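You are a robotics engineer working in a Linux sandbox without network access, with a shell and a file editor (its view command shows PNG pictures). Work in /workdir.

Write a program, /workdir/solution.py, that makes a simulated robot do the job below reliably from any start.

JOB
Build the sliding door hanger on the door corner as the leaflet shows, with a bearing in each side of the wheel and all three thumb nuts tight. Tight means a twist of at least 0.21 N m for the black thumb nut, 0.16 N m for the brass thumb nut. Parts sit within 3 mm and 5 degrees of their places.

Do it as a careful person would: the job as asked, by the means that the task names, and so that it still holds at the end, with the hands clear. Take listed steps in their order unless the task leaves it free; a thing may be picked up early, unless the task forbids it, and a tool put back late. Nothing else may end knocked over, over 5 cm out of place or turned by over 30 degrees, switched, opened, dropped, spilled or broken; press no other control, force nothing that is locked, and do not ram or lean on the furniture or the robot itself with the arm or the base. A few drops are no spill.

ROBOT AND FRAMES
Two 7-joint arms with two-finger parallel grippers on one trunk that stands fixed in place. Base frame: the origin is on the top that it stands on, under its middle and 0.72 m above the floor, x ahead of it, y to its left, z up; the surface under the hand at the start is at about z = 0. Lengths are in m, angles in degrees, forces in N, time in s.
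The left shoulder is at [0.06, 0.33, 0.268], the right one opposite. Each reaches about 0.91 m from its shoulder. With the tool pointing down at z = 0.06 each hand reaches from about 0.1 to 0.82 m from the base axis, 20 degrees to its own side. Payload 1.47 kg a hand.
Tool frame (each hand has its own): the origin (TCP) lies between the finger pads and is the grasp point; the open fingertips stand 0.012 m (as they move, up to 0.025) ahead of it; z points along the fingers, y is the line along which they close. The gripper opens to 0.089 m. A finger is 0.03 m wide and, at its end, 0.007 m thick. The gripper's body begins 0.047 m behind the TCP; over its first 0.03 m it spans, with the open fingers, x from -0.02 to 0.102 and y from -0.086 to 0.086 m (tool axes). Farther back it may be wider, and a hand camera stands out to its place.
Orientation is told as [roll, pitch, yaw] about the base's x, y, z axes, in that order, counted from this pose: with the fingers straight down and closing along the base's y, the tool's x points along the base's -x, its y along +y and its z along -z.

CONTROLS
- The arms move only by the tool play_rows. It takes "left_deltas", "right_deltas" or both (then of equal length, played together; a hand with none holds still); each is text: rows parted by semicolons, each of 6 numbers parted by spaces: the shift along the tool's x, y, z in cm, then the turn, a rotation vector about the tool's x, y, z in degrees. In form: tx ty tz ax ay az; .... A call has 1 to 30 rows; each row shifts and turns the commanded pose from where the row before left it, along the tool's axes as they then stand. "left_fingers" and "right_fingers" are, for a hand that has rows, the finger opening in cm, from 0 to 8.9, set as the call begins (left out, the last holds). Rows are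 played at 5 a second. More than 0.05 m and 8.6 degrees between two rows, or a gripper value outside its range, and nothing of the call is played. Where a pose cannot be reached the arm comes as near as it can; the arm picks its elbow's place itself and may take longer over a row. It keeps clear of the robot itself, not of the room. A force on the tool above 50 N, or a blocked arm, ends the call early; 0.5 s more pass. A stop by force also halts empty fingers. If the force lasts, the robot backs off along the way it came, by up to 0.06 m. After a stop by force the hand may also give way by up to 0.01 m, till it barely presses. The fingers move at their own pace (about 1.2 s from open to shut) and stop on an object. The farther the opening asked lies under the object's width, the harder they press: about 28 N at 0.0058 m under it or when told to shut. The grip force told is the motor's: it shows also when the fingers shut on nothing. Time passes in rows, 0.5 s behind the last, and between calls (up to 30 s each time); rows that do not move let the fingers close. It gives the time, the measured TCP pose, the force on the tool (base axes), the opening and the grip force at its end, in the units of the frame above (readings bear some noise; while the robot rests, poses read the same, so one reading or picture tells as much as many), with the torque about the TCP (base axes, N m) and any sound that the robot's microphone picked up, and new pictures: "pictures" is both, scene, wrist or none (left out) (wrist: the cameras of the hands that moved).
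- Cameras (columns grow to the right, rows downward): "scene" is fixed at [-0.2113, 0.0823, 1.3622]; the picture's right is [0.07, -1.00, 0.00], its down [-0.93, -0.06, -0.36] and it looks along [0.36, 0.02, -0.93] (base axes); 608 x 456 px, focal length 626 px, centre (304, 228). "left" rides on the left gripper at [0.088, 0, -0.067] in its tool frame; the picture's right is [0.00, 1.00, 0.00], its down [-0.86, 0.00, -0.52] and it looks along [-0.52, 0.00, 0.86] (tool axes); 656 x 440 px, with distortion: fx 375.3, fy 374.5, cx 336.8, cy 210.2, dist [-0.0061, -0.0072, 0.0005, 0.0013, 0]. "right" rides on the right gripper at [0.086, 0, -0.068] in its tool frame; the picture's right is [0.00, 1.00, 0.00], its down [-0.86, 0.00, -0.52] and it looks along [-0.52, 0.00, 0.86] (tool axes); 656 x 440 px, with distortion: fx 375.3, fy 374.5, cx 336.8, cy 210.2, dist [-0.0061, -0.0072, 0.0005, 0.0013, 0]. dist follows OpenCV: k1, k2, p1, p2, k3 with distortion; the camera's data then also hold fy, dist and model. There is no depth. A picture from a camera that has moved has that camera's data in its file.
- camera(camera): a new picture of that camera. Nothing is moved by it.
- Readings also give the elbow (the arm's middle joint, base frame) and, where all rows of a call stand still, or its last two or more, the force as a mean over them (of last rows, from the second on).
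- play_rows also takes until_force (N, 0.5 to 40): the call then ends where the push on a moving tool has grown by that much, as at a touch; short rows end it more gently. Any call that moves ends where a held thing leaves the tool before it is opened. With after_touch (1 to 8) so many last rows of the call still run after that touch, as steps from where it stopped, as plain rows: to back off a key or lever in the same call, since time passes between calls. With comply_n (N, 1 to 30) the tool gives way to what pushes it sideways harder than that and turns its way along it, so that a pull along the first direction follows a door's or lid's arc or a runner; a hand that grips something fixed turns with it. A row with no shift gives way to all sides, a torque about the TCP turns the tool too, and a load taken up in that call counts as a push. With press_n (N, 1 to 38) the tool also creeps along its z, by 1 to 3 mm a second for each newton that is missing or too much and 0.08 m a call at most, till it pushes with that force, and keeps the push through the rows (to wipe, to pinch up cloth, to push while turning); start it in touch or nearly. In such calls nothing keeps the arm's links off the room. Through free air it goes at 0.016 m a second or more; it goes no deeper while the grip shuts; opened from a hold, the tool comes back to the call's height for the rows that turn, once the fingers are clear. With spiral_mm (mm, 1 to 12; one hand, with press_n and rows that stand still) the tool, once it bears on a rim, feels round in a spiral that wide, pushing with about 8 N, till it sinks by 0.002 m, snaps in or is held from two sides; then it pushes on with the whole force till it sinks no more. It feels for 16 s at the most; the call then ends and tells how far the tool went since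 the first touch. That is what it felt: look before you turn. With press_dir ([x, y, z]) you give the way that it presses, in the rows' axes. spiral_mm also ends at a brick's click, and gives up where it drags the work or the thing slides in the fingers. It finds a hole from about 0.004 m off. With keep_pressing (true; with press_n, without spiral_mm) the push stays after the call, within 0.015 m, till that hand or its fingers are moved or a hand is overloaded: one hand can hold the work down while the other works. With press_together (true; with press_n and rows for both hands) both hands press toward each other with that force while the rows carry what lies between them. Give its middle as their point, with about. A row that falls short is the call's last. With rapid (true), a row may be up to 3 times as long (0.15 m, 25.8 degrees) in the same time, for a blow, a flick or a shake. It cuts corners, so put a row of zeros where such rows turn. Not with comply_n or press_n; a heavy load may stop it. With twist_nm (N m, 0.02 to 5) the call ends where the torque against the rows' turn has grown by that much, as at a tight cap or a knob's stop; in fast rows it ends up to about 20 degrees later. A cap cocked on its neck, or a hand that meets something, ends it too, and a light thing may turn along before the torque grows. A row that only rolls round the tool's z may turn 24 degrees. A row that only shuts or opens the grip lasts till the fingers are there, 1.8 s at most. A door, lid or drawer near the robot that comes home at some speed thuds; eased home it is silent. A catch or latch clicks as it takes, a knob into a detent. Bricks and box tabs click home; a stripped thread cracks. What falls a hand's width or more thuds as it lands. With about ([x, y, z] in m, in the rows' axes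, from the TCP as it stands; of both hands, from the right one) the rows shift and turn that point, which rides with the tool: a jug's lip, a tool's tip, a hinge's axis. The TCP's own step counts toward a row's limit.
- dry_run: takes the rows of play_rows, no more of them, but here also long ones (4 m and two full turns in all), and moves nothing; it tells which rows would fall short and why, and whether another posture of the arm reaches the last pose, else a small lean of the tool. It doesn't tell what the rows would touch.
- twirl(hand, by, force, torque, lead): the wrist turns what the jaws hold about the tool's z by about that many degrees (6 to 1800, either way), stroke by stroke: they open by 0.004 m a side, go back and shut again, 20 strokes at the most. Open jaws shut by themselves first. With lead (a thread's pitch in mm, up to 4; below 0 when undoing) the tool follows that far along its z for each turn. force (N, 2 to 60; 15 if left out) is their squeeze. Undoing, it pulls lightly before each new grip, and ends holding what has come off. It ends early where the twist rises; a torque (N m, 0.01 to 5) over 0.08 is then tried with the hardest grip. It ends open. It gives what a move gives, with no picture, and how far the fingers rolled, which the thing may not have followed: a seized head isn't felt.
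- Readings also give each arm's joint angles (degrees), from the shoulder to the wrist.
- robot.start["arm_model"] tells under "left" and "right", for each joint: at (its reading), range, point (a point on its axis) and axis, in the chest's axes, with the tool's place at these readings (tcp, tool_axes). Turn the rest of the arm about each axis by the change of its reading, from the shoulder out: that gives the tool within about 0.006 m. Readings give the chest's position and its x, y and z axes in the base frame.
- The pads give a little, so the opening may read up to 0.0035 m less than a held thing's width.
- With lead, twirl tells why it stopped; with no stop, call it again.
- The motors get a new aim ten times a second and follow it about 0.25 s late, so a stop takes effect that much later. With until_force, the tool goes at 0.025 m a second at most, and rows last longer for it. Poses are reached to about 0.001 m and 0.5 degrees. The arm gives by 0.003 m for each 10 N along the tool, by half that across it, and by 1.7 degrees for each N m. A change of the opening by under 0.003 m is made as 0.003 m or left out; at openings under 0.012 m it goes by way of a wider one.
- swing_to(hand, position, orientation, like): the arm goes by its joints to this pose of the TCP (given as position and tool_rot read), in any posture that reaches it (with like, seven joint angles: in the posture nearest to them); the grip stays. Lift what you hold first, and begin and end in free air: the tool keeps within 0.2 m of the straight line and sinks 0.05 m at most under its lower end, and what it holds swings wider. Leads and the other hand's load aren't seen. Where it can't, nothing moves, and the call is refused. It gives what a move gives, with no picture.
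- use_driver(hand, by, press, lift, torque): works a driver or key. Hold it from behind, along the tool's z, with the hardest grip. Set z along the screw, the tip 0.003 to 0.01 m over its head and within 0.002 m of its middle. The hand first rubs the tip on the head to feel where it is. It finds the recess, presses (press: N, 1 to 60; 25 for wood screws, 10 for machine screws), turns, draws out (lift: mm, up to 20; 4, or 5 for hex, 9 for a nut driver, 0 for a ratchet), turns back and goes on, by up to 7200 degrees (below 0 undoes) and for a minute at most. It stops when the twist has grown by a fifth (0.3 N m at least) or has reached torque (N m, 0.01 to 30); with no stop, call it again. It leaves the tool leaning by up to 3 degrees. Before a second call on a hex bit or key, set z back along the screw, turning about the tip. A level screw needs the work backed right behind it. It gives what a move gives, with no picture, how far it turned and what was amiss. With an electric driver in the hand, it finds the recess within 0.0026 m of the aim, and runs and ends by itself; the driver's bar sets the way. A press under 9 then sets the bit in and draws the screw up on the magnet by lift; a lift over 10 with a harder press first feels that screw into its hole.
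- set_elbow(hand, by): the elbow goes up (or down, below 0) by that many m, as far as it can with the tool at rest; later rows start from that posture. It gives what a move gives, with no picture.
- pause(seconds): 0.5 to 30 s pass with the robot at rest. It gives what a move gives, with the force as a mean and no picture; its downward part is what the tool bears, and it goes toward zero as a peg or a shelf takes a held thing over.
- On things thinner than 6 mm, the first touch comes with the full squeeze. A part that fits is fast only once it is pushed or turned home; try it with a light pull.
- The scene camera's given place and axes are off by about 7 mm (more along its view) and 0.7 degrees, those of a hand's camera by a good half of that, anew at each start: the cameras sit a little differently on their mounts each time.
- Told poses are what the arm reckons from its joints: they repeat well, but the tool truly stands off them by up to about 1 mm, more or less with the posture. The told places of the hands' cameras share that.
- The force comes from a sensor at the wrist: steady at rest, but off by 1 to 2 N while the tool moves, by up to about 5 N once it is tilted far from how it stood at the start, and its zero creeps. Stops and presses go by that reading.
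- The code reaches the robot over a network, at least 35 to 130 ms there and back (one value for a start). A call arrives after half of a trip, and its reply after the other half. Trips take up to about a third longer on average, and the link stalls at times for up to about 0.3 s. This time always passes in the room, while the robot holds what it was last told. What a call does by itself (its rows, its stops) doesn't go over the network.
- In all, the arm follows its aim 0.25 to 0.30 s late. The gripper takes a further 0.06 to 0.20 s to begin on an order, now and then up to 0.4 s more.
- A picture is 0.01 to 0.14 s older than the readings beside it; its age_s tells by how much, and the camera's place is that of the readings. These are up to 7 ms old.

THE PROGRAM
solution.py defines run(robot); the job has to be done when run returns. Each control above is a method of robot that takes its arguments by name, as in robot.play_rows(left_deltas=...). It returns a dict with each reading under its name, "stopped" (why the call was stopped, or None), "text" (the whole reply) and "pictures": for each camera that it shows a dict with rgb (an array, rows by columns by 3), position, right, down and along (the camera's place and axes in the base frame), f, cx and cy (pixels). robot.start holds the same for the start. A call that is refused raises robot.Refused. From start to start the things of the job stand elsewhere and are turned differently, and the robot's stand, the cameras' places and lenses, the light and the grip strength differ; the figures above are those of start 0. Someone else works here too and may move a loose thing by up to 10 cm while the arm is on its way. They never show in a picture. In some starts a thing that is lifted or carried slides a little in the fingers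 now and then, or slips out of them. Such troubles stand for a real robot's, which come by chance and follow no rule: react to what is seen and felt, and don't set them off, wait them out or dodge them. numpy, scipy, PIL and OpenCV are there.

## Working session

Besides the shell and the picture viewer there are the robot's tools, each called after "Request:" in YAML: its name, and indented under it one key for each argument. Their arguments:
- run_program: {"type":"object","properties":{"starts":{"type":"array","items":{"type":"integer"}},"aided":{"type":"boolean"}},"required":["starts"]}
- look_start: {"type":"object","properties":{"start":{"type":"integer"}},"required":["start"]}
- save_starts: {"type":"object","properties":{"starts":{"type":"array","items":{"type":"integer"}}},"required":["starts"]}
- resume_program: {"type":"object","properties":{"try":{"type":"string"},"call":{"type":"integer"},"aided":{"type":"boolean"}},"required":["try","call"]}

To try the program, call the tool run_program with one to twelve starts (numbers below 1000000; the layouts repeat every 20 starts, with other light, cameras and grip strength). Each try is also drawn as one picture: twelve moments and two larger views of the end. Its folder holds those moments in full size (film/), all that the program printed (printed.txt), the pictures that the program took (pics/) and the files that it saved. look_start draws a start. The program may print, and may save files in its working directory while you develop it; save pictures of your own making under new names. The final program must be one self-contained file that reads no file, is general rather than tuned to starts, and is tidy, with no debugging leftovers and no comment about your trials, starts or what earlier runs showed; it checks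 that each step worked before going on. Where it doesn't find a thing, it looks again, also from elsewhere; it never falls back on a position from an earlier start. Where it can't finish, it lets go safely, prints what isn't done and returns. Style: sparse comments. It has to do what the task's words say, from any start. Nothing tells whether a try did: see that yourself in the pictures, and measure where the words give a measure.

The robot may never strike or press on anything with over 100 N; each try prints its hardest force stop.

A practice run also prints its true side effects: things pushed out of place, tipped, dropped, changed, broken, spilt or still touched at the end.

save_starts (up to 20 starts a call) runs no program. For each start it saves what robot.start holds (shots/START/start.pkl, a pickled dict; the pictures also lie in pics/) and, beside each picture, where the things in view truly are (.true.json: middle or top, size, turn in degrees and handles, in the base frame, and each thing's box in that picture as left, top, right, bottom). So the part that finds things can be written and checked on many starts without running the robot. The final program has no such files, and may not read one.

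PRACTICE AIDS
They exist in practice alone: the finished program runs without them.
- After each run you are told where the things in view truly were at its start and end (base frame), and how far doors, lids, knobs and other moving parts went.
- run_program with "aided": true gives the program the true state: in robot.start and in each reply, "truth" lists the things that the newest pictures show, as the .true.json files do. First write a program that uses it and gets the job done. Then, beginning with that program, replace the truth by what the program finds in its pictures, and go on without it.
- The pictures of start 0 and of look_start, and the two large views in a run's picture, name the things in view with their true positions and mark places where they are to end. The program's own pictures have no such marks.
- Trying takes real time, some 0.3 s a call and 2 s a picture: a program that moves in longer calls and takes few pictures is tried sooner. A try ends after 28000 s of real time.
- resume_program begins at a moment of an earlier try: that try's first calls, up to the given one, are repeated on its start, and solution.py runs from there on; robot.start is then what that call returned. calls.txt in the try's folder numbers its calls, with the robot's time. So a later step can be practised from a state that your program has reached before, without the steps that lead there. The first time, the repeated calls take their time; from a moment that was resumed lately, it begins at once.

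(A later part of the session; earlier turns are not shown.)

```bash
cd /workdir && wc -l src/*.py && ls runs | tail -20 && cat dev/isum.sh && cat dev/ld.py && cat dev/off.py
```

```text
   81 src/00_head.py
  123 src/10_shapes.py
  241 src/20_view.py
  290 src/30_find.py
  197 src/40_arm.py
  136 src/45_plan.py
  644 src/50_job.py
 1712 total
034_start190
034_start191
034_start192
034_start193
034_start194
034_start195
034_start196
034_start197
034_start198
034_start199
034_start202
034_start204
035_start203
035_start207
035_start209
035_start212
035_start215
035_start217
035_start218
035_start224
#!/bin/bash
# isum.sh runprefix : setbacks after each injected drop, one line per step
for d in /workdir/runs/$1*; do echo "== $(basename $d)"; python3 - $d <<'P'
import sys,re
short={'it is not seen at its place':'unseen','no hand could grip it where it lay':'DRAG','it is not where it was seen':'gone','let go for practice':'inj','it lies the other way up':'flip','it is not on its post':'nopost','the fingers did not close on it':'NOCLOSE','the fingers met something on their way down':'MET'}
cur=[];t0=0;n0=0
for l in open(sys.argv[1]+'/log.txt'):
    w=l.split()
    if w[2]=='SETBACK':
        m=next((v for k,v in short.items() if k in l),None) or ('SLIP' if 'left the tool' in l or 'slipped' in l else '<'+' '.join(w[4:])[:70]+'>')
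        cur.append(m+w[0]*(m.isupper() or m[0]=='<'))
    if w[2]=='grasp': cur.append('g'+(w[-8] if w[-8]!='0' else '')+('s' if float(w[-7]) else ''))
    if w[2]=='DONE' or 'Stopped' in l:
        if re.sub(r'g[0-9.-]*s?','g',' '.join(cur)) not in ('','g','g g','g inj g','g inj unseen g','g inj nopost g') or 'Stopped' in l or float(w[1])-t0>330: print('  ',n0,' '.join(w[3:6])[:22],'%ds'%(float(w[1])-t0),' '.join(cur)[:200])
        cur=[];t0=float(w[1]);n0=w[0]
P
done
import sys,glob,pickle,time
exec(''.join(open(f).read() for f in sorted(glob.glob('/workdir/src/[0-3]*.py'))))
np.set_printoptions(precision=2,suppress=True,linewidth=200)
def ldview(fn,eyes):
    r=pickle.load(open(fn,'rb')); h=list(r['pictures'])[0]; st=r['state']
    if eyes[h].mount is None: eyes[h].mount=Pose(np.array(st[h+'_position']),turn('xyz',st[h+'_tool_rot'])@FINGERS_DOWN).inverse()@told_place(r['pictures'][h])
    v=View(r['pictures'][h],eyes[h],st[h+'_opening']); v.hand=h; v.truth=r.get('truth'); return v
def ldsurvey(s):
    eyes={'left':Eye(None),'right':Eye(None)}
    return [ldview(f,eyes) for f in sorted(glob.glob('/workdir/data/%d/s*.pkl'%s))],eyes
def draw(v,items,k=1.5):
    im=cv2.resize(np.clip(v.image,0,255).astype(np.uint8),None,fx=k,fy=k,interpolation=cv2.INTER_CUBIC)
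    m=cv2.resize(v.usable,im.shape[1::-1],interpolation=cv2.INTER_NEAREST); im[m==0]=im[m==0]//2+np.array([0,0,90],np.uint8)
    for model,pose in items:
        for q in (v.visible(model,pose)[1]+.5)*k-.5:
            if abs(q).max()<5000: cv2.circle(im,(int(q[0]*16),int(q[1]*16)),14,(255,0,0),-1,cv2.LINE_AA,4)
    return im
def sheet(ims,n,fn='/workdir/tmp/a.png'):
    ims=list(ims); ims+=[0*ims[0]]*(-len(ims)%n)
    cv2.imwrite(fn,np.vstack([np.hstack(ims[i:i+n]) for i in range(0,len(ims),n)])[...,::-1])
def calib(s,verbose=False):
    vs,eyes=ldsurvey(s)
    for h in eyes: learn_cast([v for v in vs if v.hand==h])
    f0=find_fixture(vs); fs=[]
    for h in eyes:
        hv=[v for v in vs if v.hand==h]; f=calibrate(hv,f0); fs.append(f); e=eyes[h].error
        if verbose: print(s,h[0],f0.at[:2]*1e3,f0.yaw,f.at[:2]*1e3,round(f.yaw,2),e.at*1e3,np.degrees(Rotation.from_matrix(e.axes).as_rotvec()),np.array(support(hv,FIXTURE_EDGES,f)))
    f=level(*(fs[0].at+fs[1].at)/2,(fs[0].yaw+fs[1].yaw)/2)
    for v in vs: v.fixture=f
    return vs,f
def truths(s):
    T=[]
    L=[t for f in glob.glob('/workdir/data/%d/s*.pkl'%s) for t in pickle.load(open(f,'rb'))['truth']]
    for t in L:
        if not any(u['name']==t['name'] and np.linalg.norm(np.subtract(u['centre'],t['centre']))<0.01 for u in T): T.append(t)
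    return T
NAMES={'axle bolt':BOLT,'ball bearing':BEARING,'grooved wheel':WHEEL,'steel spacer':SPACER,'hanger strap':STRAP,'black washer':BLACK_WASHER,'brass washer':BRASS_WASHER,'black thumb nut':BLACK_NUT,'brass thumb nut':BRASS_NUT}
def prep(s):
    import os
    fn='/workdir/tmp/cal%d.pkl'%s
    if os.path.exists(fn):
        vs,eyes=ldsurvey(s); E,f,L=pickle.load(open(fn,'rb')); f=Pose(*f); L=Pose(*L)
        for h in eyes: eyes[h].error=Pose(*E[h][:2]); eyes[h].zoom,eyes[h].cast=E[h][2:]
    else:
        vs,f=calib(s); L=find_leaflet(vs,f)[0]
        pickle.dump(({v.hand:(v.eye.error.at,v.eye.error.axes,v.eye.zoom,v.eye.cast) for v in vs},(f.at,f.axes),(L.at,L.axes)),open(fn,'wb'))
    for v in vs: v.fixture=f; v.mask_fingers(0.003); v.mask(leaflet_corners(L))
    return vs,f,L
KN={k.name:k for k in KINDS}
def runview(run,n,state=None):
    d='/workdir/runs/'+run
    S=pickle.load(open(d+'/state00.pkl','rb')); m=pickle.load(open(d+'/v%04d.pkl'%n,'rb')); A=S['arms'][m['side']]
    eye=Eye(Pose(*A['mount'])); eye.error=Pose(*A['error']); eye.zoom=A['zoom']; eye.cast=A['cast']
    pic=dict(m['meta']); pic['rgb']=cv2.imread(picfile(d,n))[...,::-1].copy()
    v=View(pic,eye,m['opening'],Pose(*A['fixture'])); v.truth=m['truth']; v.n=n; return v
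def runfits(run):
    for f in sorted(glob.glob('/workdir/runs/%s/f0*.pkl'%run)+glob.glob('/workdir/runs/%s/f1*.pkl'%run)):
        tag,name,a,b=pickle.load(open(f,'rb')); yield int(f[-8:-4]),tag,KN[name],Pose(*a),Pose(*b)
def crop(v,kind,pose,size=330,label='',half=None):
    c=v.project(pose.at); half=half or int(max(kind.radius*1.5,0.036*(kind is BOLT),0.09*(kind is STRAP))*375/np.linalg.norm(v.camera.at-pose.at))+6
    k=size/2/half; M=np.array([[k,0,size/2-k*c[0]],[0,k,size/2-k*c[1]]])
    im=cv2.warpAffine(np.clip(v.image,0,255)/255,M,(size,size),flags=cv2.INTER_CUBIC); im=(np.clip(im,0,1)**0.65*255).astype(np.uint8)
    pts,found,ac,con=v.nearest_edges(kind.edges,pose,2)
    for q in v.project(pts)@M[:,:2].T+M[:,2]: cv2.circle(im,(int(q[0]*16),int(q[1]*16)),18,(255,0,0),-1,cv2.LINE_AA,4)
    cv2.putText(im,label,(3,14),0,0.45,(0,0,255),1); return im

def picfile(d,n):
    import os
    num=lambda f:int(os.path.basename(f).lstrip('v').split('_')[0].split('.')[0])
    P=sorted([f for f in glob.glob(d+'/pics/*.png') if num(f)>0],key=num); V=sorted(map(num,glob.glob(d+'/v*.pkl')))
    return P[V.index(n)+2]
# offline job for planning checks
import sys,glob,pickle,time
class _N:
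    def __getattr__(s,k): return lambda *a,**kw:None
DEV=_N()
exec(open('/workdir/dev/ld.py').read())
exec(''.join(open(f).read() for f in sorted(glob.glob('/workdir/src/[45]*.py'))))
def offjob(run,n):
    S=pickle.load(open('/workdir/runs/%s/state%02d.pkl'%(run,n),'rb'))
    job=Job.__new__(Job); job.arms=[]; R={}
    for side in SHOULDER:
        a=Arm.__new__(Arm); a.side=side; a.sign=1 if side=='left' else -1; a.bias=np.zeros(3); a.readings=R; a.fell_short=False
        a.fixture=Pose(*S['arms'][side]['fixture']); R[side+'_position']=[0.35,0.3*a.sign,0.25]; R[side+'_tool_rot']=[0,0,180]; R[side+'_opening']=0.089
        job.arms.append(a)
    job.arm=job.arms[0]; job.fixture,job.leaflet=Pose(*S['fixture']),Pose(*S['leaflet'])
    shape=Map().xy.shape[:2]; job.wood=np.unpackbits(S['wood'])[:shape[0]*shape[1]].reshape(shape).astype(bool)
    job.loose=[Part(KN[n],Pose(*p),s) for n,p,s in S['loose']]; job.done=list(STEPS[:S['done']]); job.missed=[]; job.undone=[]; job.bumps=[]; job.held=job.last_place=None
    return job
def restock(job,run,n):
    ns,near,tk,done=pickle.load(open('/workdir/runs/%s/k%04d.pkl'%(run,n),'rb'))
    job.take_stock([runview(run,k) for k in ns],near,tk and KN[tk])
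def showterrain(T,at,half=0.15,fn='/workdir/tmp/a.png'):
    i,j=T.cells(np.array(at)); h=int(half/0.002); im=T.heights[max(0,i-h):i+h,max(0,j-h):j+h][::-1,::-1]
    cv2.imwrite(fn,cv2.resize(cv2.applyColorMap((np.clip(im/0.08,0,1)**0.6*255).astype(np.uint8),cv2.COLORMAP_TURBO),None,fx=4,fy=4,interpolation=cv2.INTER_NEAREST))
```

```bash
cd /workdir && cat src/50_job.py
```

```text
# ---- The job


@dataclass(eq=False)
class Step:
    """One part's place on the fixture: heights are those of its underside."""
    kind: Kind
    along: float
    seat: float
    bite: float  # how far above the underside the fingertips hold it
    ledge: float = 0.0  # where the fingertips come to rest
    tight: float = 0.0
    pitch_mm: float = 0.0

    @property
    def entry(self):
        return BOARD_TOP if self.kind is BOLT else POST_TOP + 0.001 * (self.along < POSTS[1])

    @property
    def yaws(self):
        return range(0, 360, {BOLT: 60, STRAP: 360}.get(self.kind, 15))

    def accepts(self, held):
        """Whether the part can be mounted as it sits in the fingers."""
        centred = abs(held.pose.at[0]) < 0.003 or not self.tight
        return centred and held.pose.axes[2, 2] < 0 and held.pose.tilt < (26 if self.kind is STRAP else 7)

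    def pose(self, fixture, underside, yaw=0.0):
        return fixture @ level(0, self.along, underside + self.kind.height / 2, yaw)


STEPS = (Step(BOLT, 0.0, POCKET_FLOOR, 0.030),
         Step(BEARING, 0.0, 0.0195, 0.002),
         Step(WHEEL, 0.0, 0.0205, 0.004),
         Step(BEARING, 0.0, 0.035, 0.003, ledge=WHEEL_TOP),
         Step(SPACER, 0.0, 0.043, 0.002),
         Step(STRAP, 0.0975, DOOR_TOP, 0.001),
         Step(BRASS_WASHER, 0.0, 0.058, -0.0025, ledge=0.058),
         *(Step(BLACK_WASHER, y, 0.058, -0.0025, ledge=0.058) for y in POSTS[1:]),
         *(Step(BLACK_NUT, y, 0.061, 0.004, tight=0.21, pitch_mm=1.25) for y in POSTS[1:]),
         Step(BRASS_NUT, 0.0, 0.061, 0.004, tight=0.16, pitch_mm=1.5))

# Stations to look from: x, y toward the arm's own side, and the wrist turns taken there.
ROUND = (45, 135, 225, 315)
SURVEY = ((0.32, 0.42, ROUND), (0.34, 0.11, ROUND[::-1]), (0.47, 0.08, (180,)), (0.23, 0.13, (150, 230)))
WIDE_SURVEY = tuple((x, y, (60, 180, 300)) for x, y in ((0.22, 0.58), (0.48, 0.52), (0.50, 0.28), (0.28, 0.28),
                                                        (0.46, 0.04), (0.22, 0.04)))
SLACKS = ((0.014, 0), (0.007, 10), (0.004, 20))  # how much wider than a part the fingers come down, and at what cost
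LOOKOUT, LOW_TRAVEL, TRIES = 0.30, 0.105, 16

# Offsets at which a part is tried on its post; the camera is least sure along the tool's x.
PECKS = sorted(((0.0007 * (i + j % 2 / 2), 0.0006 * j, 0.0) for i in range(-6, 6) for j in range(-2, 3)),
               key=lambda offset: np.hypot(offset[0], 2.1 * offset[1]))[:36]


class Unfinished(Exception):
    """The job cannot go on."""


class Job:
    def __init__(self, robot):
        readings = dict(robot.start)
        self.arms = [Arm(robot, side, readings) for side in SHOULDER]
        self.arm = self.fixture = self.leaflet = self.wood = self.held = self.last_place = None
        self.loose, self.missed, self.bumps, self.done, self.undone = [], [], [], [], []
        self.at_post, self.searches_left = False, 6

    @property
    def to_fit(self):
        return [step.kind for step in STEPS[len(self.done):]]

    def terrain(self, without=None):
        built = [Part(step.kind, step.pose(self.fixture, step.seat), 1.0) for step in self.done]
        return Terrain(self.fixture, self.leaflet, self.wood, built + [p for p in self.loose if p is not without],
                       self.bumps)

    def body(self, opening):
        """The points of the hand, and of what it holds, that must stay clear of things."""
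        points = hand_points(opening, opening)
        return points if self.held is None else np.vstack([points, self.held.pose(self.held.kind.edges[:, :3])])

    def route(self, target, opening):
        """The lowest way across that clears everything."""
        arm, terrain, body = self.arm, self.terrain(), self.body(opening)
        for height in np.arange(LOW_TRAVEL, LOOKOUT + 0.03, 0.02):
            start, end = (arm.drawn_in(pose.shifted(UP * max(0, height - pose.at[2]))) for pose in (arm.pose, target))
            across = arm.arc(start, end)
            swept = [pose for a, b in zip([start] + across, across) for pose in arm.line(a, b, 0.012)]
            if terrain.headroom(np.vstack([pose(body) for pose in swept]), 0.008) > 0.012:
                break
        return arm.line(arm.pose, start) + across + arm.line(end, target, 0.02)

    def travel(self, target, opening=None):
        self.arm.follow(self.route(target, self.arm.opening if opening is None else opening), opening)

    def park(self):
        """Take the arm aside, into its plain posture."""
        arm = self.arm
        arm.play(self.route(arm.parking, arm.opening) if self.wood is not None else arm.arc(arm.pose, arm.parking))
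        arm.swing(arm.parking)

    def engage(self, arm):
        """Park the other arm, so that this one has the table to itself."""
        if self.arm not in (arm, None):
            self.park()
        self.arm = arm

    # -- Looking

    def look_round(self, at, wrists):
        arm, views = self.arm, []
        first = hand_pose(at, wrists[0] + bearing_of(np.array(at) - SHOULDER[arm.side]))
        if self.wood is None:
            arm.rise(min(at[2], LOOKOUT))
            arm.follow(arm.arc(arm.pose, first))
        else:
            self.travel(first, 0.089)
        for wrist in wrists:
            if views:
                arm.roll_to(wrist)
            views.append(arm.look())
        return views

    def tour(self, stations):
        views = []
        for arm in sorted(self.arms, key=lambda arm: arm is not self.arm):
            self.engage(arm)
            for x, y, wrists in stations:
                views += self.look_round((x, arm.sign * y, LOOKOUT), wrists)
        return views

    def survey(self):
        """Find the fixture, the leaflet and the parts, and calibrate both cameras on the fixture."""
        for arm in self.arms[::-1]:
            arm.swing(arm.from_polar(0.29, arm.sign * 23, 0.32, 0, 0, 90))
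        views = self.tour(SURVEY)
        for arm in self.arms:
            arm.learn_mount()
            learn_cast([view for view in views if view.eye is arm.eye])
        if not self.calibrate(views, find_fixture(views)):
            views += self.tour(WIDE_SURVEY)
            if not self.calibrate(views, find_fixture(views)):
                raise Unfinished("the door corner was not found")
        self.leaflet = find_leaflet(views, self.fixture)[0]
        self.take_stock(views)
        for arm in sorted(self.arms, key=lambda arm: arm is not self.arm):
            self.engage(arm)
            views += self.look_round(self.fixture([0, 0.07, 0.16]), (300, 220, 140, 60))
        self.calibrate(views, self.fixture)
        DEV.survey(self, views)  #D

    def calibrate(self, views, guess):
        fits = []
        for arm in self.arms:
            own = [view for view in views if view.eye is arm.eye]
            fits.append(calibrate(own, guess))
            if support(own, FIXTURE_EDGES, fits[-1])[0] < 0.45:
                return False
        for arm, pose in zip(self.arms, fits):
            arm.fixture = pose
        self.fixture = level(*(fits[0].at + fits[1].at) / 2, (fits[0].yaw + fits[1].yaw) / 2)
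        return True

    def is_loose(self, part):
        """False for what is already on the fixture, for its own screws and studs, and for the robot's plinths."""
        spot = self.fixture.inverse()(part.pose.at)
        taken = {step.along for step in self.done} | set(POSTS[1:])
        return (within(spot, BENCH) and all(np.hypot(*(spot[:2] - screw)) > 0.008 for screw in SCREWS)
                and all(np.hypot(spot[0], spot[1] - y) > 0.01 for y in taken)
                and all(np.hypot(*(part.pose.at[:2] - at)) > PLINTH_RADIUS + 0.003 for at in PLINTHS))

    def take_stock(self, views, near=None, tipped_kind=None):
        """Bring the list of loose parts up to date, near one place or all over the table."""
        for view in views:
            view.mask_fingers(0.003)
            view.mask(leaflet_corners(self.leaflet))
        table = Map() if near is None else Map(near[0] - 0.24, near[0] + 0.24, near[1] - 0.24, near[1] + 0.24)
        found = list(filter(self.is_loose, find_parts(views, table, self.fixture, self.to_fit, tipped_kind)))
        older = [replace(part, score=part.score * (0.9 if np.linalg.norm(part.pose.at - near) < 0.15 else 1.0))
                 for part in self.loose if near is not None]
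        self.loose = surest(found + older)
        table = Map()
        spots = np.dstack([table.xy, np.zeros(table.xy.shape[:2])])
        wood = table.blend(views, "wood", TRAY_TOP) > 0.6
        if near is not None:
            seen = (table.blend(views, "any", TRAY_TOP) > 0.9) & (np.linalg.norm(table.xy - near[:2], axis=2) < 0.15)
            wood = np.where(seen, wood, self.wood)
        self.wood = wood & ~within(self.fixture.inverse()(spots), BOARD, 0.03)
        for part in found:
            self.wood &= ~(part.covers(spots, 0.012) & (part.floor < 0.005 and part.kind.colour in ("brass", "red")))
        DEV.stock(self, found, views, near, tipped_kind)  #D

    def clear_of_leaflet(self, place):
        return np.array([min(place[0], self.fixture.at[0] + 0.18), place[1], 0.0])

    def look_near(self, place):
        arm = min(self.arms, key=lambda arm: np.linalg.norm(place - SHOULDER[arm.side]) - 0.2 * (arm is self.arm))
        self.engage(arm)
        reach, azimuth = arm.polar(hand_pose(self.clear_of_leaflet(place), 0))[:2]
        station = arm.from_polar(np.clip(reach, 0.22, 0.56), np.clip(azimuth, -70, 70), 0.25, 0, 0, 180)
        return self.look_round(station.at, (80, 180, 280))

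    def look_slantwise(self, place):
        """Views from all sides, which also show a part that stands on its edge."""
        arm, terrain, views, place = self.arm, self.terrain(), [], self.clear_of_leaflet(place)
        for wrist in range(315, 44, -45):
            pose = hand_pose(place + UP * 0.16, bearing_of(place - SHOULDER[arm.side]) + wrist) @ level(0.07, 0, 0)
            if (arm.may_reach(pose) and terrain.leeway(pose(self.body(0.089))) >= 0.016
                    and arm.reaches(self.route(pose, 0.089))):
                self.travel(pose, 0.089)
                views.append(arm.look())
        return views

    def known(self, kind, least=CLEAR):
        """The loose parts of this kind, the surest first, but for those that twice proved not to be there."""
        def refuted(part):
            return sum(other.kind is kind and other.covers(part.pose.at, 0.0)
                       and abs(other.pose.axes[:, 2] @ part.pose.axes[:, 2]) > 0.99 for other in self.missed) > 1
        parts = [part for part in self.loose if part.kind is kind and part.score > least and not refuted(part)]
        return sorted(parts, key=lambda part: -part.score)

    def inspect(self, place, kind):
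        """Look over a place, and harder if a part of this kind is still missing."""
        views = self.look_near(place)
        self.take_stock(views, place)
        if len(self.known(kind)) < self.to_fit.count(kind):
            self.take_stock(views + self.look_slantwise(place), place, kind)

    def strays(self):
        """Parts yet to be fitted that have fallen onto the fixture."""
        parts = [part for kind in self.to_fit for part in self.known(kind, SURE)]
        return [part for part in parts if within(self.fixture.inverse()(part.pose.at), BOARD)]

    def locate(self, kind):
        """The part to take next: a stray, or else the likeliest of this kind, for which the search widens."""
        place, self.last_place = self.last_place, None
        if place is not None:
            self.inspect(place, kind)
        for stations in (None, SURVEY, WIDE_SURVEY):
            if stations and self.searches_left and not self.known(kind):
                self.searches_left -= 1
                self.take_stock(self.tour(stations), tipped_kind=kind)
            for part in self.known(kind, DOUBTFUL)[:3]:
                if not self.known(kind):
                    self.inspect(part.pose.at, kind)
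        if not self.known(kind, DOUBTFUL):
            raise Unfinished(f"no {kind.name} was found")
        return (self.strays() + self.known(kind, DOUBTFUL))[0]

    def confirm(self, part):
        """Check from close by that the part is there, and where exactly."""
        view = self.arm.look()
        seen = sight(view, part)
        DEV.fit("confirm", view, seen, part)  #D
        if seen.score < 0.42:
            self.loose.remove(part)
            self.missed.append(part)
            self.last_place = part.pose.at
            raise Setback("it is not where it was seen")
        believed, part.pose = part.pose, seen.pose
        if believed.axes[:, 2] @ seen.pose.axes[:, 2] < 0:
            raise Setback("it lies the other way up")

    # -- Picking up and setting down

    def grasps(self, part, step):
        """Cost, arm and grasp for each grasp that fits; roomy and upright ones cost least."""
        kind, terrain, width = part.kind, self.terrain(part), 2 * part.kind.radius
        tilt_mended = 96 if part.pose.axes[2, 2] < -0.3 else 50
        for grasp in square_grasps(part):
            pose = grasp_pose(part, grasp, step.bite)
            arms = [arm for arm in self.arms if arm.may_reach(pose)]
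            if not arms:
                continue
            rooms = [(0.06 / min(0.008, leeway) + extra, width + slack) for slack, extra in SLACKS
                     if (leeway := terrain.leeway(pose(hand_points(width + slack, width))))]
            if not rooms:
                continue
            cost, grasp.opening = min(rooms)
            line_of_sight = np.linspace(pose([0.087, 0, -0.1]), part.pose.at + UP * 0.004, 12)[:-1]
            cost += 30 * (terrain.headroom(line_of_sight, 0.004) < 0) + 400000 * grasp.shift ** 2 + abs(grasp.lean)
            grip = Part(kind, pose.inverse() @ part.pose, 1.0)
            tilt_left = righting(kind, grip.pose.axes[:, 2])[1]
            cost += tilt_left / 2 + 60 * (tilt_left > tilt_mended)
            for arm in arms:
                direct = step.accepts(grip) and any(
                    arm.may_reach(step.pose(self.fixture, step.entry, yaw) @ grip.pose.inverse()) for yaw in step.yaws)
                yield cost + self.strain(arm, pose) + 80 * (not direct), arm, grasp

    def choose_grasp(self, part, step):
        options, misses = list(self.grasps(part, step)), dict.fromkeys(self.arms, 0)
        while options and sum(misses.values()) < 80:
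            option = min(options, key=lambda option: option[0] + 20 * (misses[option[1]] // 5))
            options.remove(option)
            _, arm, grasp = option
            self.engage(arm)
            pose = grasp_pose(part, grasp, step.bite)
            above = pose @ level(0, 0, -0.09)
            if arm.reaches(self.route(above, grasp.opening) + arm.line(above, pose) + [pose.shifted(UP * 0.008)]):
                DEV.log("grasp", part.kind.name, part.pose.at, arm.side, grasp.yaw, grasp.lean, grasp.shift, grasp.opening, "cost", _, list(misses.values()))  #D
< truncated lines 301-338 >
...rt.pose.at[2] - part.floor) - bite

        def aim(back):
            follow = wrap(part.pose.yaw - first_yaw) if kind is STRAP else 0.0
            return grasp_pose(part, replace(grasp, yaw=grasp.yaw + follow), bite) @ level(0, 0, -back)
        self.travel(aim(0.09), grasp.opening)
        self.confirm(part)
        arm.move(aim(top + 0.025))
        self.confirm(part)
        arm.move(aim(top + 0.006), 0.004)
        self.last_place = part.pose.at
        self.loose.remove(part)
        on_floor, free_torque = abs(bite) < 0.0005, arm.read("torque")
        if arm.feel(arm.steer(aim(-0.003 * on_floor), [0, 0, 0.022]), 4, 0.001 if on_floor else 0.0015):
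            if arm.pose.at[2] > aim(0).at[2] + 0.003:
                side = -np.sign((arm.read("torque") - free_torque) @ arm.pose.axes[:, 0])
                DEV.log("met", (arm.read("torque") - free_torque) @ arm.pose.axes, side)  #D
                self.bumps.append(arm.pose([0, side * (arm.opening / 2 + 0.007), tip_length(arm.opening)]))
                raise Setback("the fingers met something on their way down")
            arm.move(arm.pose.shifted(UP * (0.0006 if on_floor else 0.0015)))
        arm.set_fingers(2 * kind.radius - 0.008)
        if not arm.holds(kind):
            raise Setback("the fingers did not close on it")
        self.held = Part(kind, squared(kind, arm.pose.inverse() @ part.pose), part.score)
        lifted = arm.pose.shifted(UP * 0.008)
        arm.follow(arm.line(arm.pose, lifted, 0.003) + arm.line(lifted, lifted @ level(0, 0, -0.05), 0.015))
        self.check_grip()

    def check_grip(self):
        """Measure how the part now sits between the fingers."""
        arm, kind = self.arm, self.held.kind
        if not arm.holds(kind):
            raise Setback("it slipped from the fingers")
        view = arm.look()
        view.fixture = None
        seen = in_hand(view, self.held)
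        DEV.fit("held", view, Part(kind, view.tool @ seen.pose, seen.score), Part(kind, view.tool @ self.held.pose, 0))  #D
        self.held = seen

    @property
    def underside(self):
        return (self.arm.pose @ self.held.pose).at[2] - self.held.kind.height / 2

    def release(self):
        arm = self.arm
        arm.set_fingers(arm.opening + 0.010)
        self.held = None
        arm.follow(arm.line(arm.pose, arm.pose @ level(0, 0, -0.075), 0.015))

    def resting_poses(self, lean):
        """Poses in which the leaning hand lowers what it holds onto a free spot, the handiest first."""
        arm, body = self.arm, self.body(self.arm.opening)
        spots = [spot for spot in self.terrain().free_spots(0.05)
                 if 0.26 < arm.polar(hand_pose(spot, 0))[0] < 0.48 and arm.from_other_shoulder(level(*spot)) > 0.26]
        spots.sort(key=lambda spot: np.linalg.norm(spot - arm.pose.at))
        poses = []
        for yaw in range(0, 360, 20):
            hand = hand_pose((0, 0, 0), yaw, lean)
            offset = np.r_[hand(self.held.pose.at)[:2], hand(body)[:, 2].min()]
            poses += [hand.shifted(spot - offset) for spot in spots[:160:2]]
        poses = [pose for pose in poses if arm.may_reach(pose) and arm.may_reach(pose @ level(0, 0, -0.14))]

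        def cost(pose):
            """A part that stays tipped is easiest to take again with its top pointing away from the shoulder."""
            outward = turn("z", arm.polar(pose)[1])[:, 0] @ pose.axes @ self.held.pose.axes[:, 2]
            return self.strain(arm, pose) + 30 * np.linalg.norm(pose.at - arm.pose.at) - 20 * outward * (lean < 45)
        return sorted(poses, key=cost)

    def set_down(self):
        """Stand the held part on a free spot, or let it tip flat there, so that it can be taken squarely."""
        arm, kind, terrain = self.arm, self.held.kind, self.terrain()
        lean, tilt_left = righting(kind, self.held.pose.axes[:, 2])
        body = self.body(arm.opening + 0.01)
        for pose in self.resting_poses(lean):
            above = pose.shifted(UP * 0.012)
            if (terrain.leeway(pose.shifted(UP * 0.003)(body)) >= 0.016
                    and arm.reaches(self.route(above, arm.opening) + [pose] + arm.line(pose, pose @ level(0, 0, -0.1)))):
                break
        else:
            raise Unfinished(f"there is no free spot for the {kind.name}")
        self.travel(above)
        arm.feel(pose.shifted(UP * -0.008), 3)
        rest = arm.pose @ self.held.pose
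        self.release()
        self.last_place = rest.at
        if tilt_left < 5 and kind is not STRAP:
            self.last_place = None
            self.loose.append(Part(kind, level(*rest.at[:2], kind.height / 2, rest.yaw), 1.0))

    # -- Building

    def mounting_yaw(self, step):
        """The part's turn at its place that suits the hand best."""
        arm, terrain, options = self.arm, self.terrain(), []
        hand = hand_points(arm.opening + 0.01, arm.opening)
        for yaw in step.yaws:
            pose = step.pose(arm.fixture, step.entry, yaw) @ self.held.pose.inverse()
            if arm.may_reach(pose) and terrain.leeway(pose(hand[hand[:, 2] < -0.03])):
                options.append((abs(wrap(pose.yaw - arm.fixture.yaw - 180)) / 15 + self.strain(arm, pose), yaw))
        if not options:
            raise Setback("the hand cannot bring it to its place this way round")
        return min(options)[1]

    def mount(self, step):
        """Bring the held part onto its post, or into its pocket, and down to its seat."""
        arm, yaw, aside = self.arm, self.mounting_yaw(step), np.zeros(3)

        def aim(underside, fine=True):
            target = step.pose(arm.fixture, underside, yaw).shifted(aside) @ self.held.pose.inverse()
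            return arm.steer(target, self.held.pose([0, 0, -step.kind.height / 2])) if fine else target

        def is_in():
            return self.underside < step.entry - (0.002 if step.tight else 0.003)
        self.travel(aim(step.entry + 0.015, fine=False))
        free_force, self.at_post = arm.read("force"), True
        for number, peck in enumerate(PECKS[:5] if step.kind is BOLT else PECKS):
            if number % 9 == 0:
                arm.rise(aim(step.entry + 0.013).at[2])
                self.check_grip()
                if not step.accepts(self.held):
                    raise Setback("it has turned in the fingers")
            arm.rise(aim(step.entry + 0.003).at[2])
            aside = turn("z", arm.pose.yaw) @ peck
            arm.move(aim(step.entry + 0.003), 0.001)
            for force in (3, 5):
                if not is_in():
                    arm.feel(aim(step.entry - 0.007), force, 0.0008)
                    DEV.log("entry", step.kind.name, number, "under", self.underside - step.entry, "off", (arm.pose.at - aim(0).at)[:2])  #D
            if not is_in() and (step.kind is BOLT or number % 18 == 17):
                self.feel_for_hole(8, 3, free_force)
                DEV.log("spiral", step.kind.name, "under", self.underside - step.entry, "off", (arm.pose.at - aim(0).at)[:2])  #D
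            if is_in():
                break
        else:
            raise Setback("it does not go in")
        self.last_place = step.pose(arm.fixture, 0).at
        if step.tight:
            self.tighten(step)
        else:
            self.lower(step, aim, free_force)
        self.release()

    def feel_for_hole(self, force, width_mm, free_force):
        arm = self.arm
        stopped = arm.play([arm.pose] * 2, press_n=force, spiral_mm=width_mm, press_dir=list(-arm.pose.axes[2]))
        if stopped and "left the tool" in stopped:
            raise Setback(stopped)
        arm.ease(free_force)

    def lower(self, step, aim, free_force):
        arm = self.arm

        def goal():
            fingertips = arm.pose.at[2] - tip_length(arm.opening)
            return max(step.seat, step.ledge - (fingertips - self.underside))

        def is_down():
            return self.underside < goal() + 0.0018
        if self.underside > goal() + 0.014:
            arm.feel(aim(goal() + 0.01), 5, 0.003)
        for force in (4, 7, 10, 14):
            if self.underside > goal() + 0.0008:
                arm.feel(aim(goal() - 0.001 - 0.0004 * force), force)
            DEV.log("lower", step.kind.name, "short", self.underside - goal(), "off", (arm.pose.at - aim(0).at)[:2])  #D
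            if force > 4 and not is_down():
                self.check_grip()
            if force > 4 and not is_down():
                self.feel_for_hole(force + 2, 1.5, free_force)
            if is_down():
                return arm.ease(free_force)
        raise Setback("it sticks above its seat")

    def over_post(self, step, fingertips, yaw):
        post = min(POSTS, key=lambda along: abs(along - step.along))
        return hand_pose(self.arm.fixture([0, post, fingertips + tip_length(2 * step.kind.radius)]), yaw)

    def tighten(self, step):
        """Run the nut down in short bouts, setting the hand back on it between them, until it proves tight."""
        arm, self.held, reserve = self.arm, None, 0.10
        for bout in range(1, 10):
            stopped = arm.command("twirl", hand=arm.side, by=800, lead=step.pitch_mm, torque=0.08)
            DEV.log("twirl", step.kind.name, "off", arm.pose.at - self.over_post(step, step.seat + step.bite, 0).at, stopped)  #D
            if stopped and "twist" not in stopped:
                raise Setback(stopped)
            if stopped:
                arm.roll_to(230)
            to_go = 0 if stopped else max(0.0, 0.007 - 0.0022 * step.pitch_mm * bout)
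            arm.move(self.over_post(step, step.seat + step.bite + to_go, arm.pose.yaw), 0.001)
            if stopped and self.withstands(step.kind, step.tight + reserve):
                return
            reserve = max(0.025, reserve - 0.025 * bool(stopped))
        raise Setback("it does not get tight")

    def withstands(self, kind, torque):
        """Turn the nut on with the hardest grip; tells whether the twist rose to this torque.

        The jaws shut within the same call, so that the twist is counted from nought.
        """
        arm, opening = self.arm, self.arm.opening
        stopped = arm.play([arm.pose @ level(0, 0, 0, 2.5 * max(0, row - 4)) for row in range(30)], 0, twist_nm=torque)
        on_nut = arm.holds(kind)
        DEV.log("twist", kind.name, torque, on_nut, arm.polar(arm.pose)[5], stopped)  #D
        arm.set_fingers(opening)
        return bool(on_nut and stopped and "torque" in stopped)

    def mend(self, step):
        """Press down a part that was left short of its seat, or go on tightening a nut."""
        arm, kind, self.at_post = self.arm, step.kind, False
        if kind is BOLT:
            return
        opening, height = (2 * kind.radius + 0.014, step.bite + 0.003) if step.tight else (0.014, kind.height - 0.001)
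        self.travel(self.over_post(step, POST_TOP + 0.045, 180), opening)
        arm.feel(self.over_post(step, step.seat + height, 180), 6, 0.002)
        if step.tight:
            arm.set_fingers(2 * kind.radius - 0.008)
            if not arm.holds(kind):
                raise Setback("it is not on its post")
            self.tighten(step)
        self.release()

    def is_seated(self, step):
        """Look whether the part sits at its place, from other sides too if need be, and whether the axle stands."""
        arm, axle_stands = self.arm, step not in STEPS[1:5]
        expected = step.pose(arm.fixture, step.seat)
        for side in (None, 180, 240, 130):
            if side:
                self.travel(hand_pose(expected.at * [1, 1, 0] + UP * 0.135, side), 0.06)
            view = arm.look()
            seen = on_post(view, step.kind, expected)
            DEV.fit("seated", view, seen, Part(step.kind, expected, 0))  #D
            axle_stands = axle_stands or stands_upright(view, STEPS[0].pose(arm.fixture, POCKET_FLOOR))
            at_seat = abs(seen.pose.at[2] - expected.at[2]) < 0.0025
            if axle_stands and at_seat and seen.score > (0.3 if step.seat > DOOR_TOP else 0.42):
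                return True
        if not axle_stands:
            self.done, self.undone, self.last_place = [], self.done, self.fixture.at
            raise Setback("the axle bolt has been knocked over")
        return False

    def back_off(self):
        """Lift clear after a setback, and put down whatever is still held."""
        arm = self.arm
        if self.held is not None and not arm.holds(self.held.kind):
            self.last_place, self.held = arm.pose.at * [1, 1, 0], None
            self.at_post = np.linalg.norm(self.last_place - self.fixture([0, STEPS[len(self.done)].along, 0])) < 0.05
        if self.held is None and arm.read("finger_force") > 8 and arm.opening > 0.003:
            arm.set_fingers(arm.opening + 0.012)
        arm.rise(0.135)
        if self.held is not None:
            self.set_down()
            self.at_post = False
        if arm.is_contorted:
            self.park()

    def attempt(self, step):
        """One try at a step; a part that cannot go on as it is held is set down by the next try."""
        self.back_off()
        if self.at_post:
            self.mend(step)
        else:
            part = self.locate(step.kind)
            self.pick(part, next(later for later in STEPS[len(self.done):] if later.kind is part.kind))
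            if part.kind is not step.kind or not step.accepts(self.held):
                return
            self.mount(step)
        if not self.is_seated(step):
            raise Setback("it is not seen at its place")
        self.done.append(step)
        self.loose = [part for part in self.loose if part.kind in self.to_fit]
        self.last_place, self.at_post = None, len(self.done) < len(self.undone)
        DEV.done(self, step)  #D

    def assemble(self):
        tries = dict.fromkeys(STEPS, 0)
        while len(self.done) < len(STEPS):
            step = STEPS[len(self.done)]
            tries[step] += 1
            if tries[step] > TRIES:
                raise Unfinished(f"the {step.kind.name} could not be fitted")
            try:
                self.attempt(step)
            except Setback as setback:
                print(f"{step.kind.name}: {setback}")
                DEV.log("SETBACK", step.kind.name, setback)  #D

    def withdraw(self):
        """Leave both hands empty and clear of the work."""
        try:
            if self.wood is not None:
                self.back_off()
                self.travel(self.arm.parking, 0.089)
        except (Setback, Unfinished) as trouble:
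            print(f"The hand could not be parked: {trouble}")

    def build(self):
        try:
            self.survey()
            self.assemble()
            print("The hanger is built and its three thumb nuts are tight.")
        except (Setback, Unfinished) as trouble:
            print(f"Stopped: {trouble}. Not fitted: {', '.join(kind.name for kind in self.to_fit)}.")
        self.withdraw()


def run(robot):
    robot = DEV.wrap(robot)  #D
    Job(robot).build()
```

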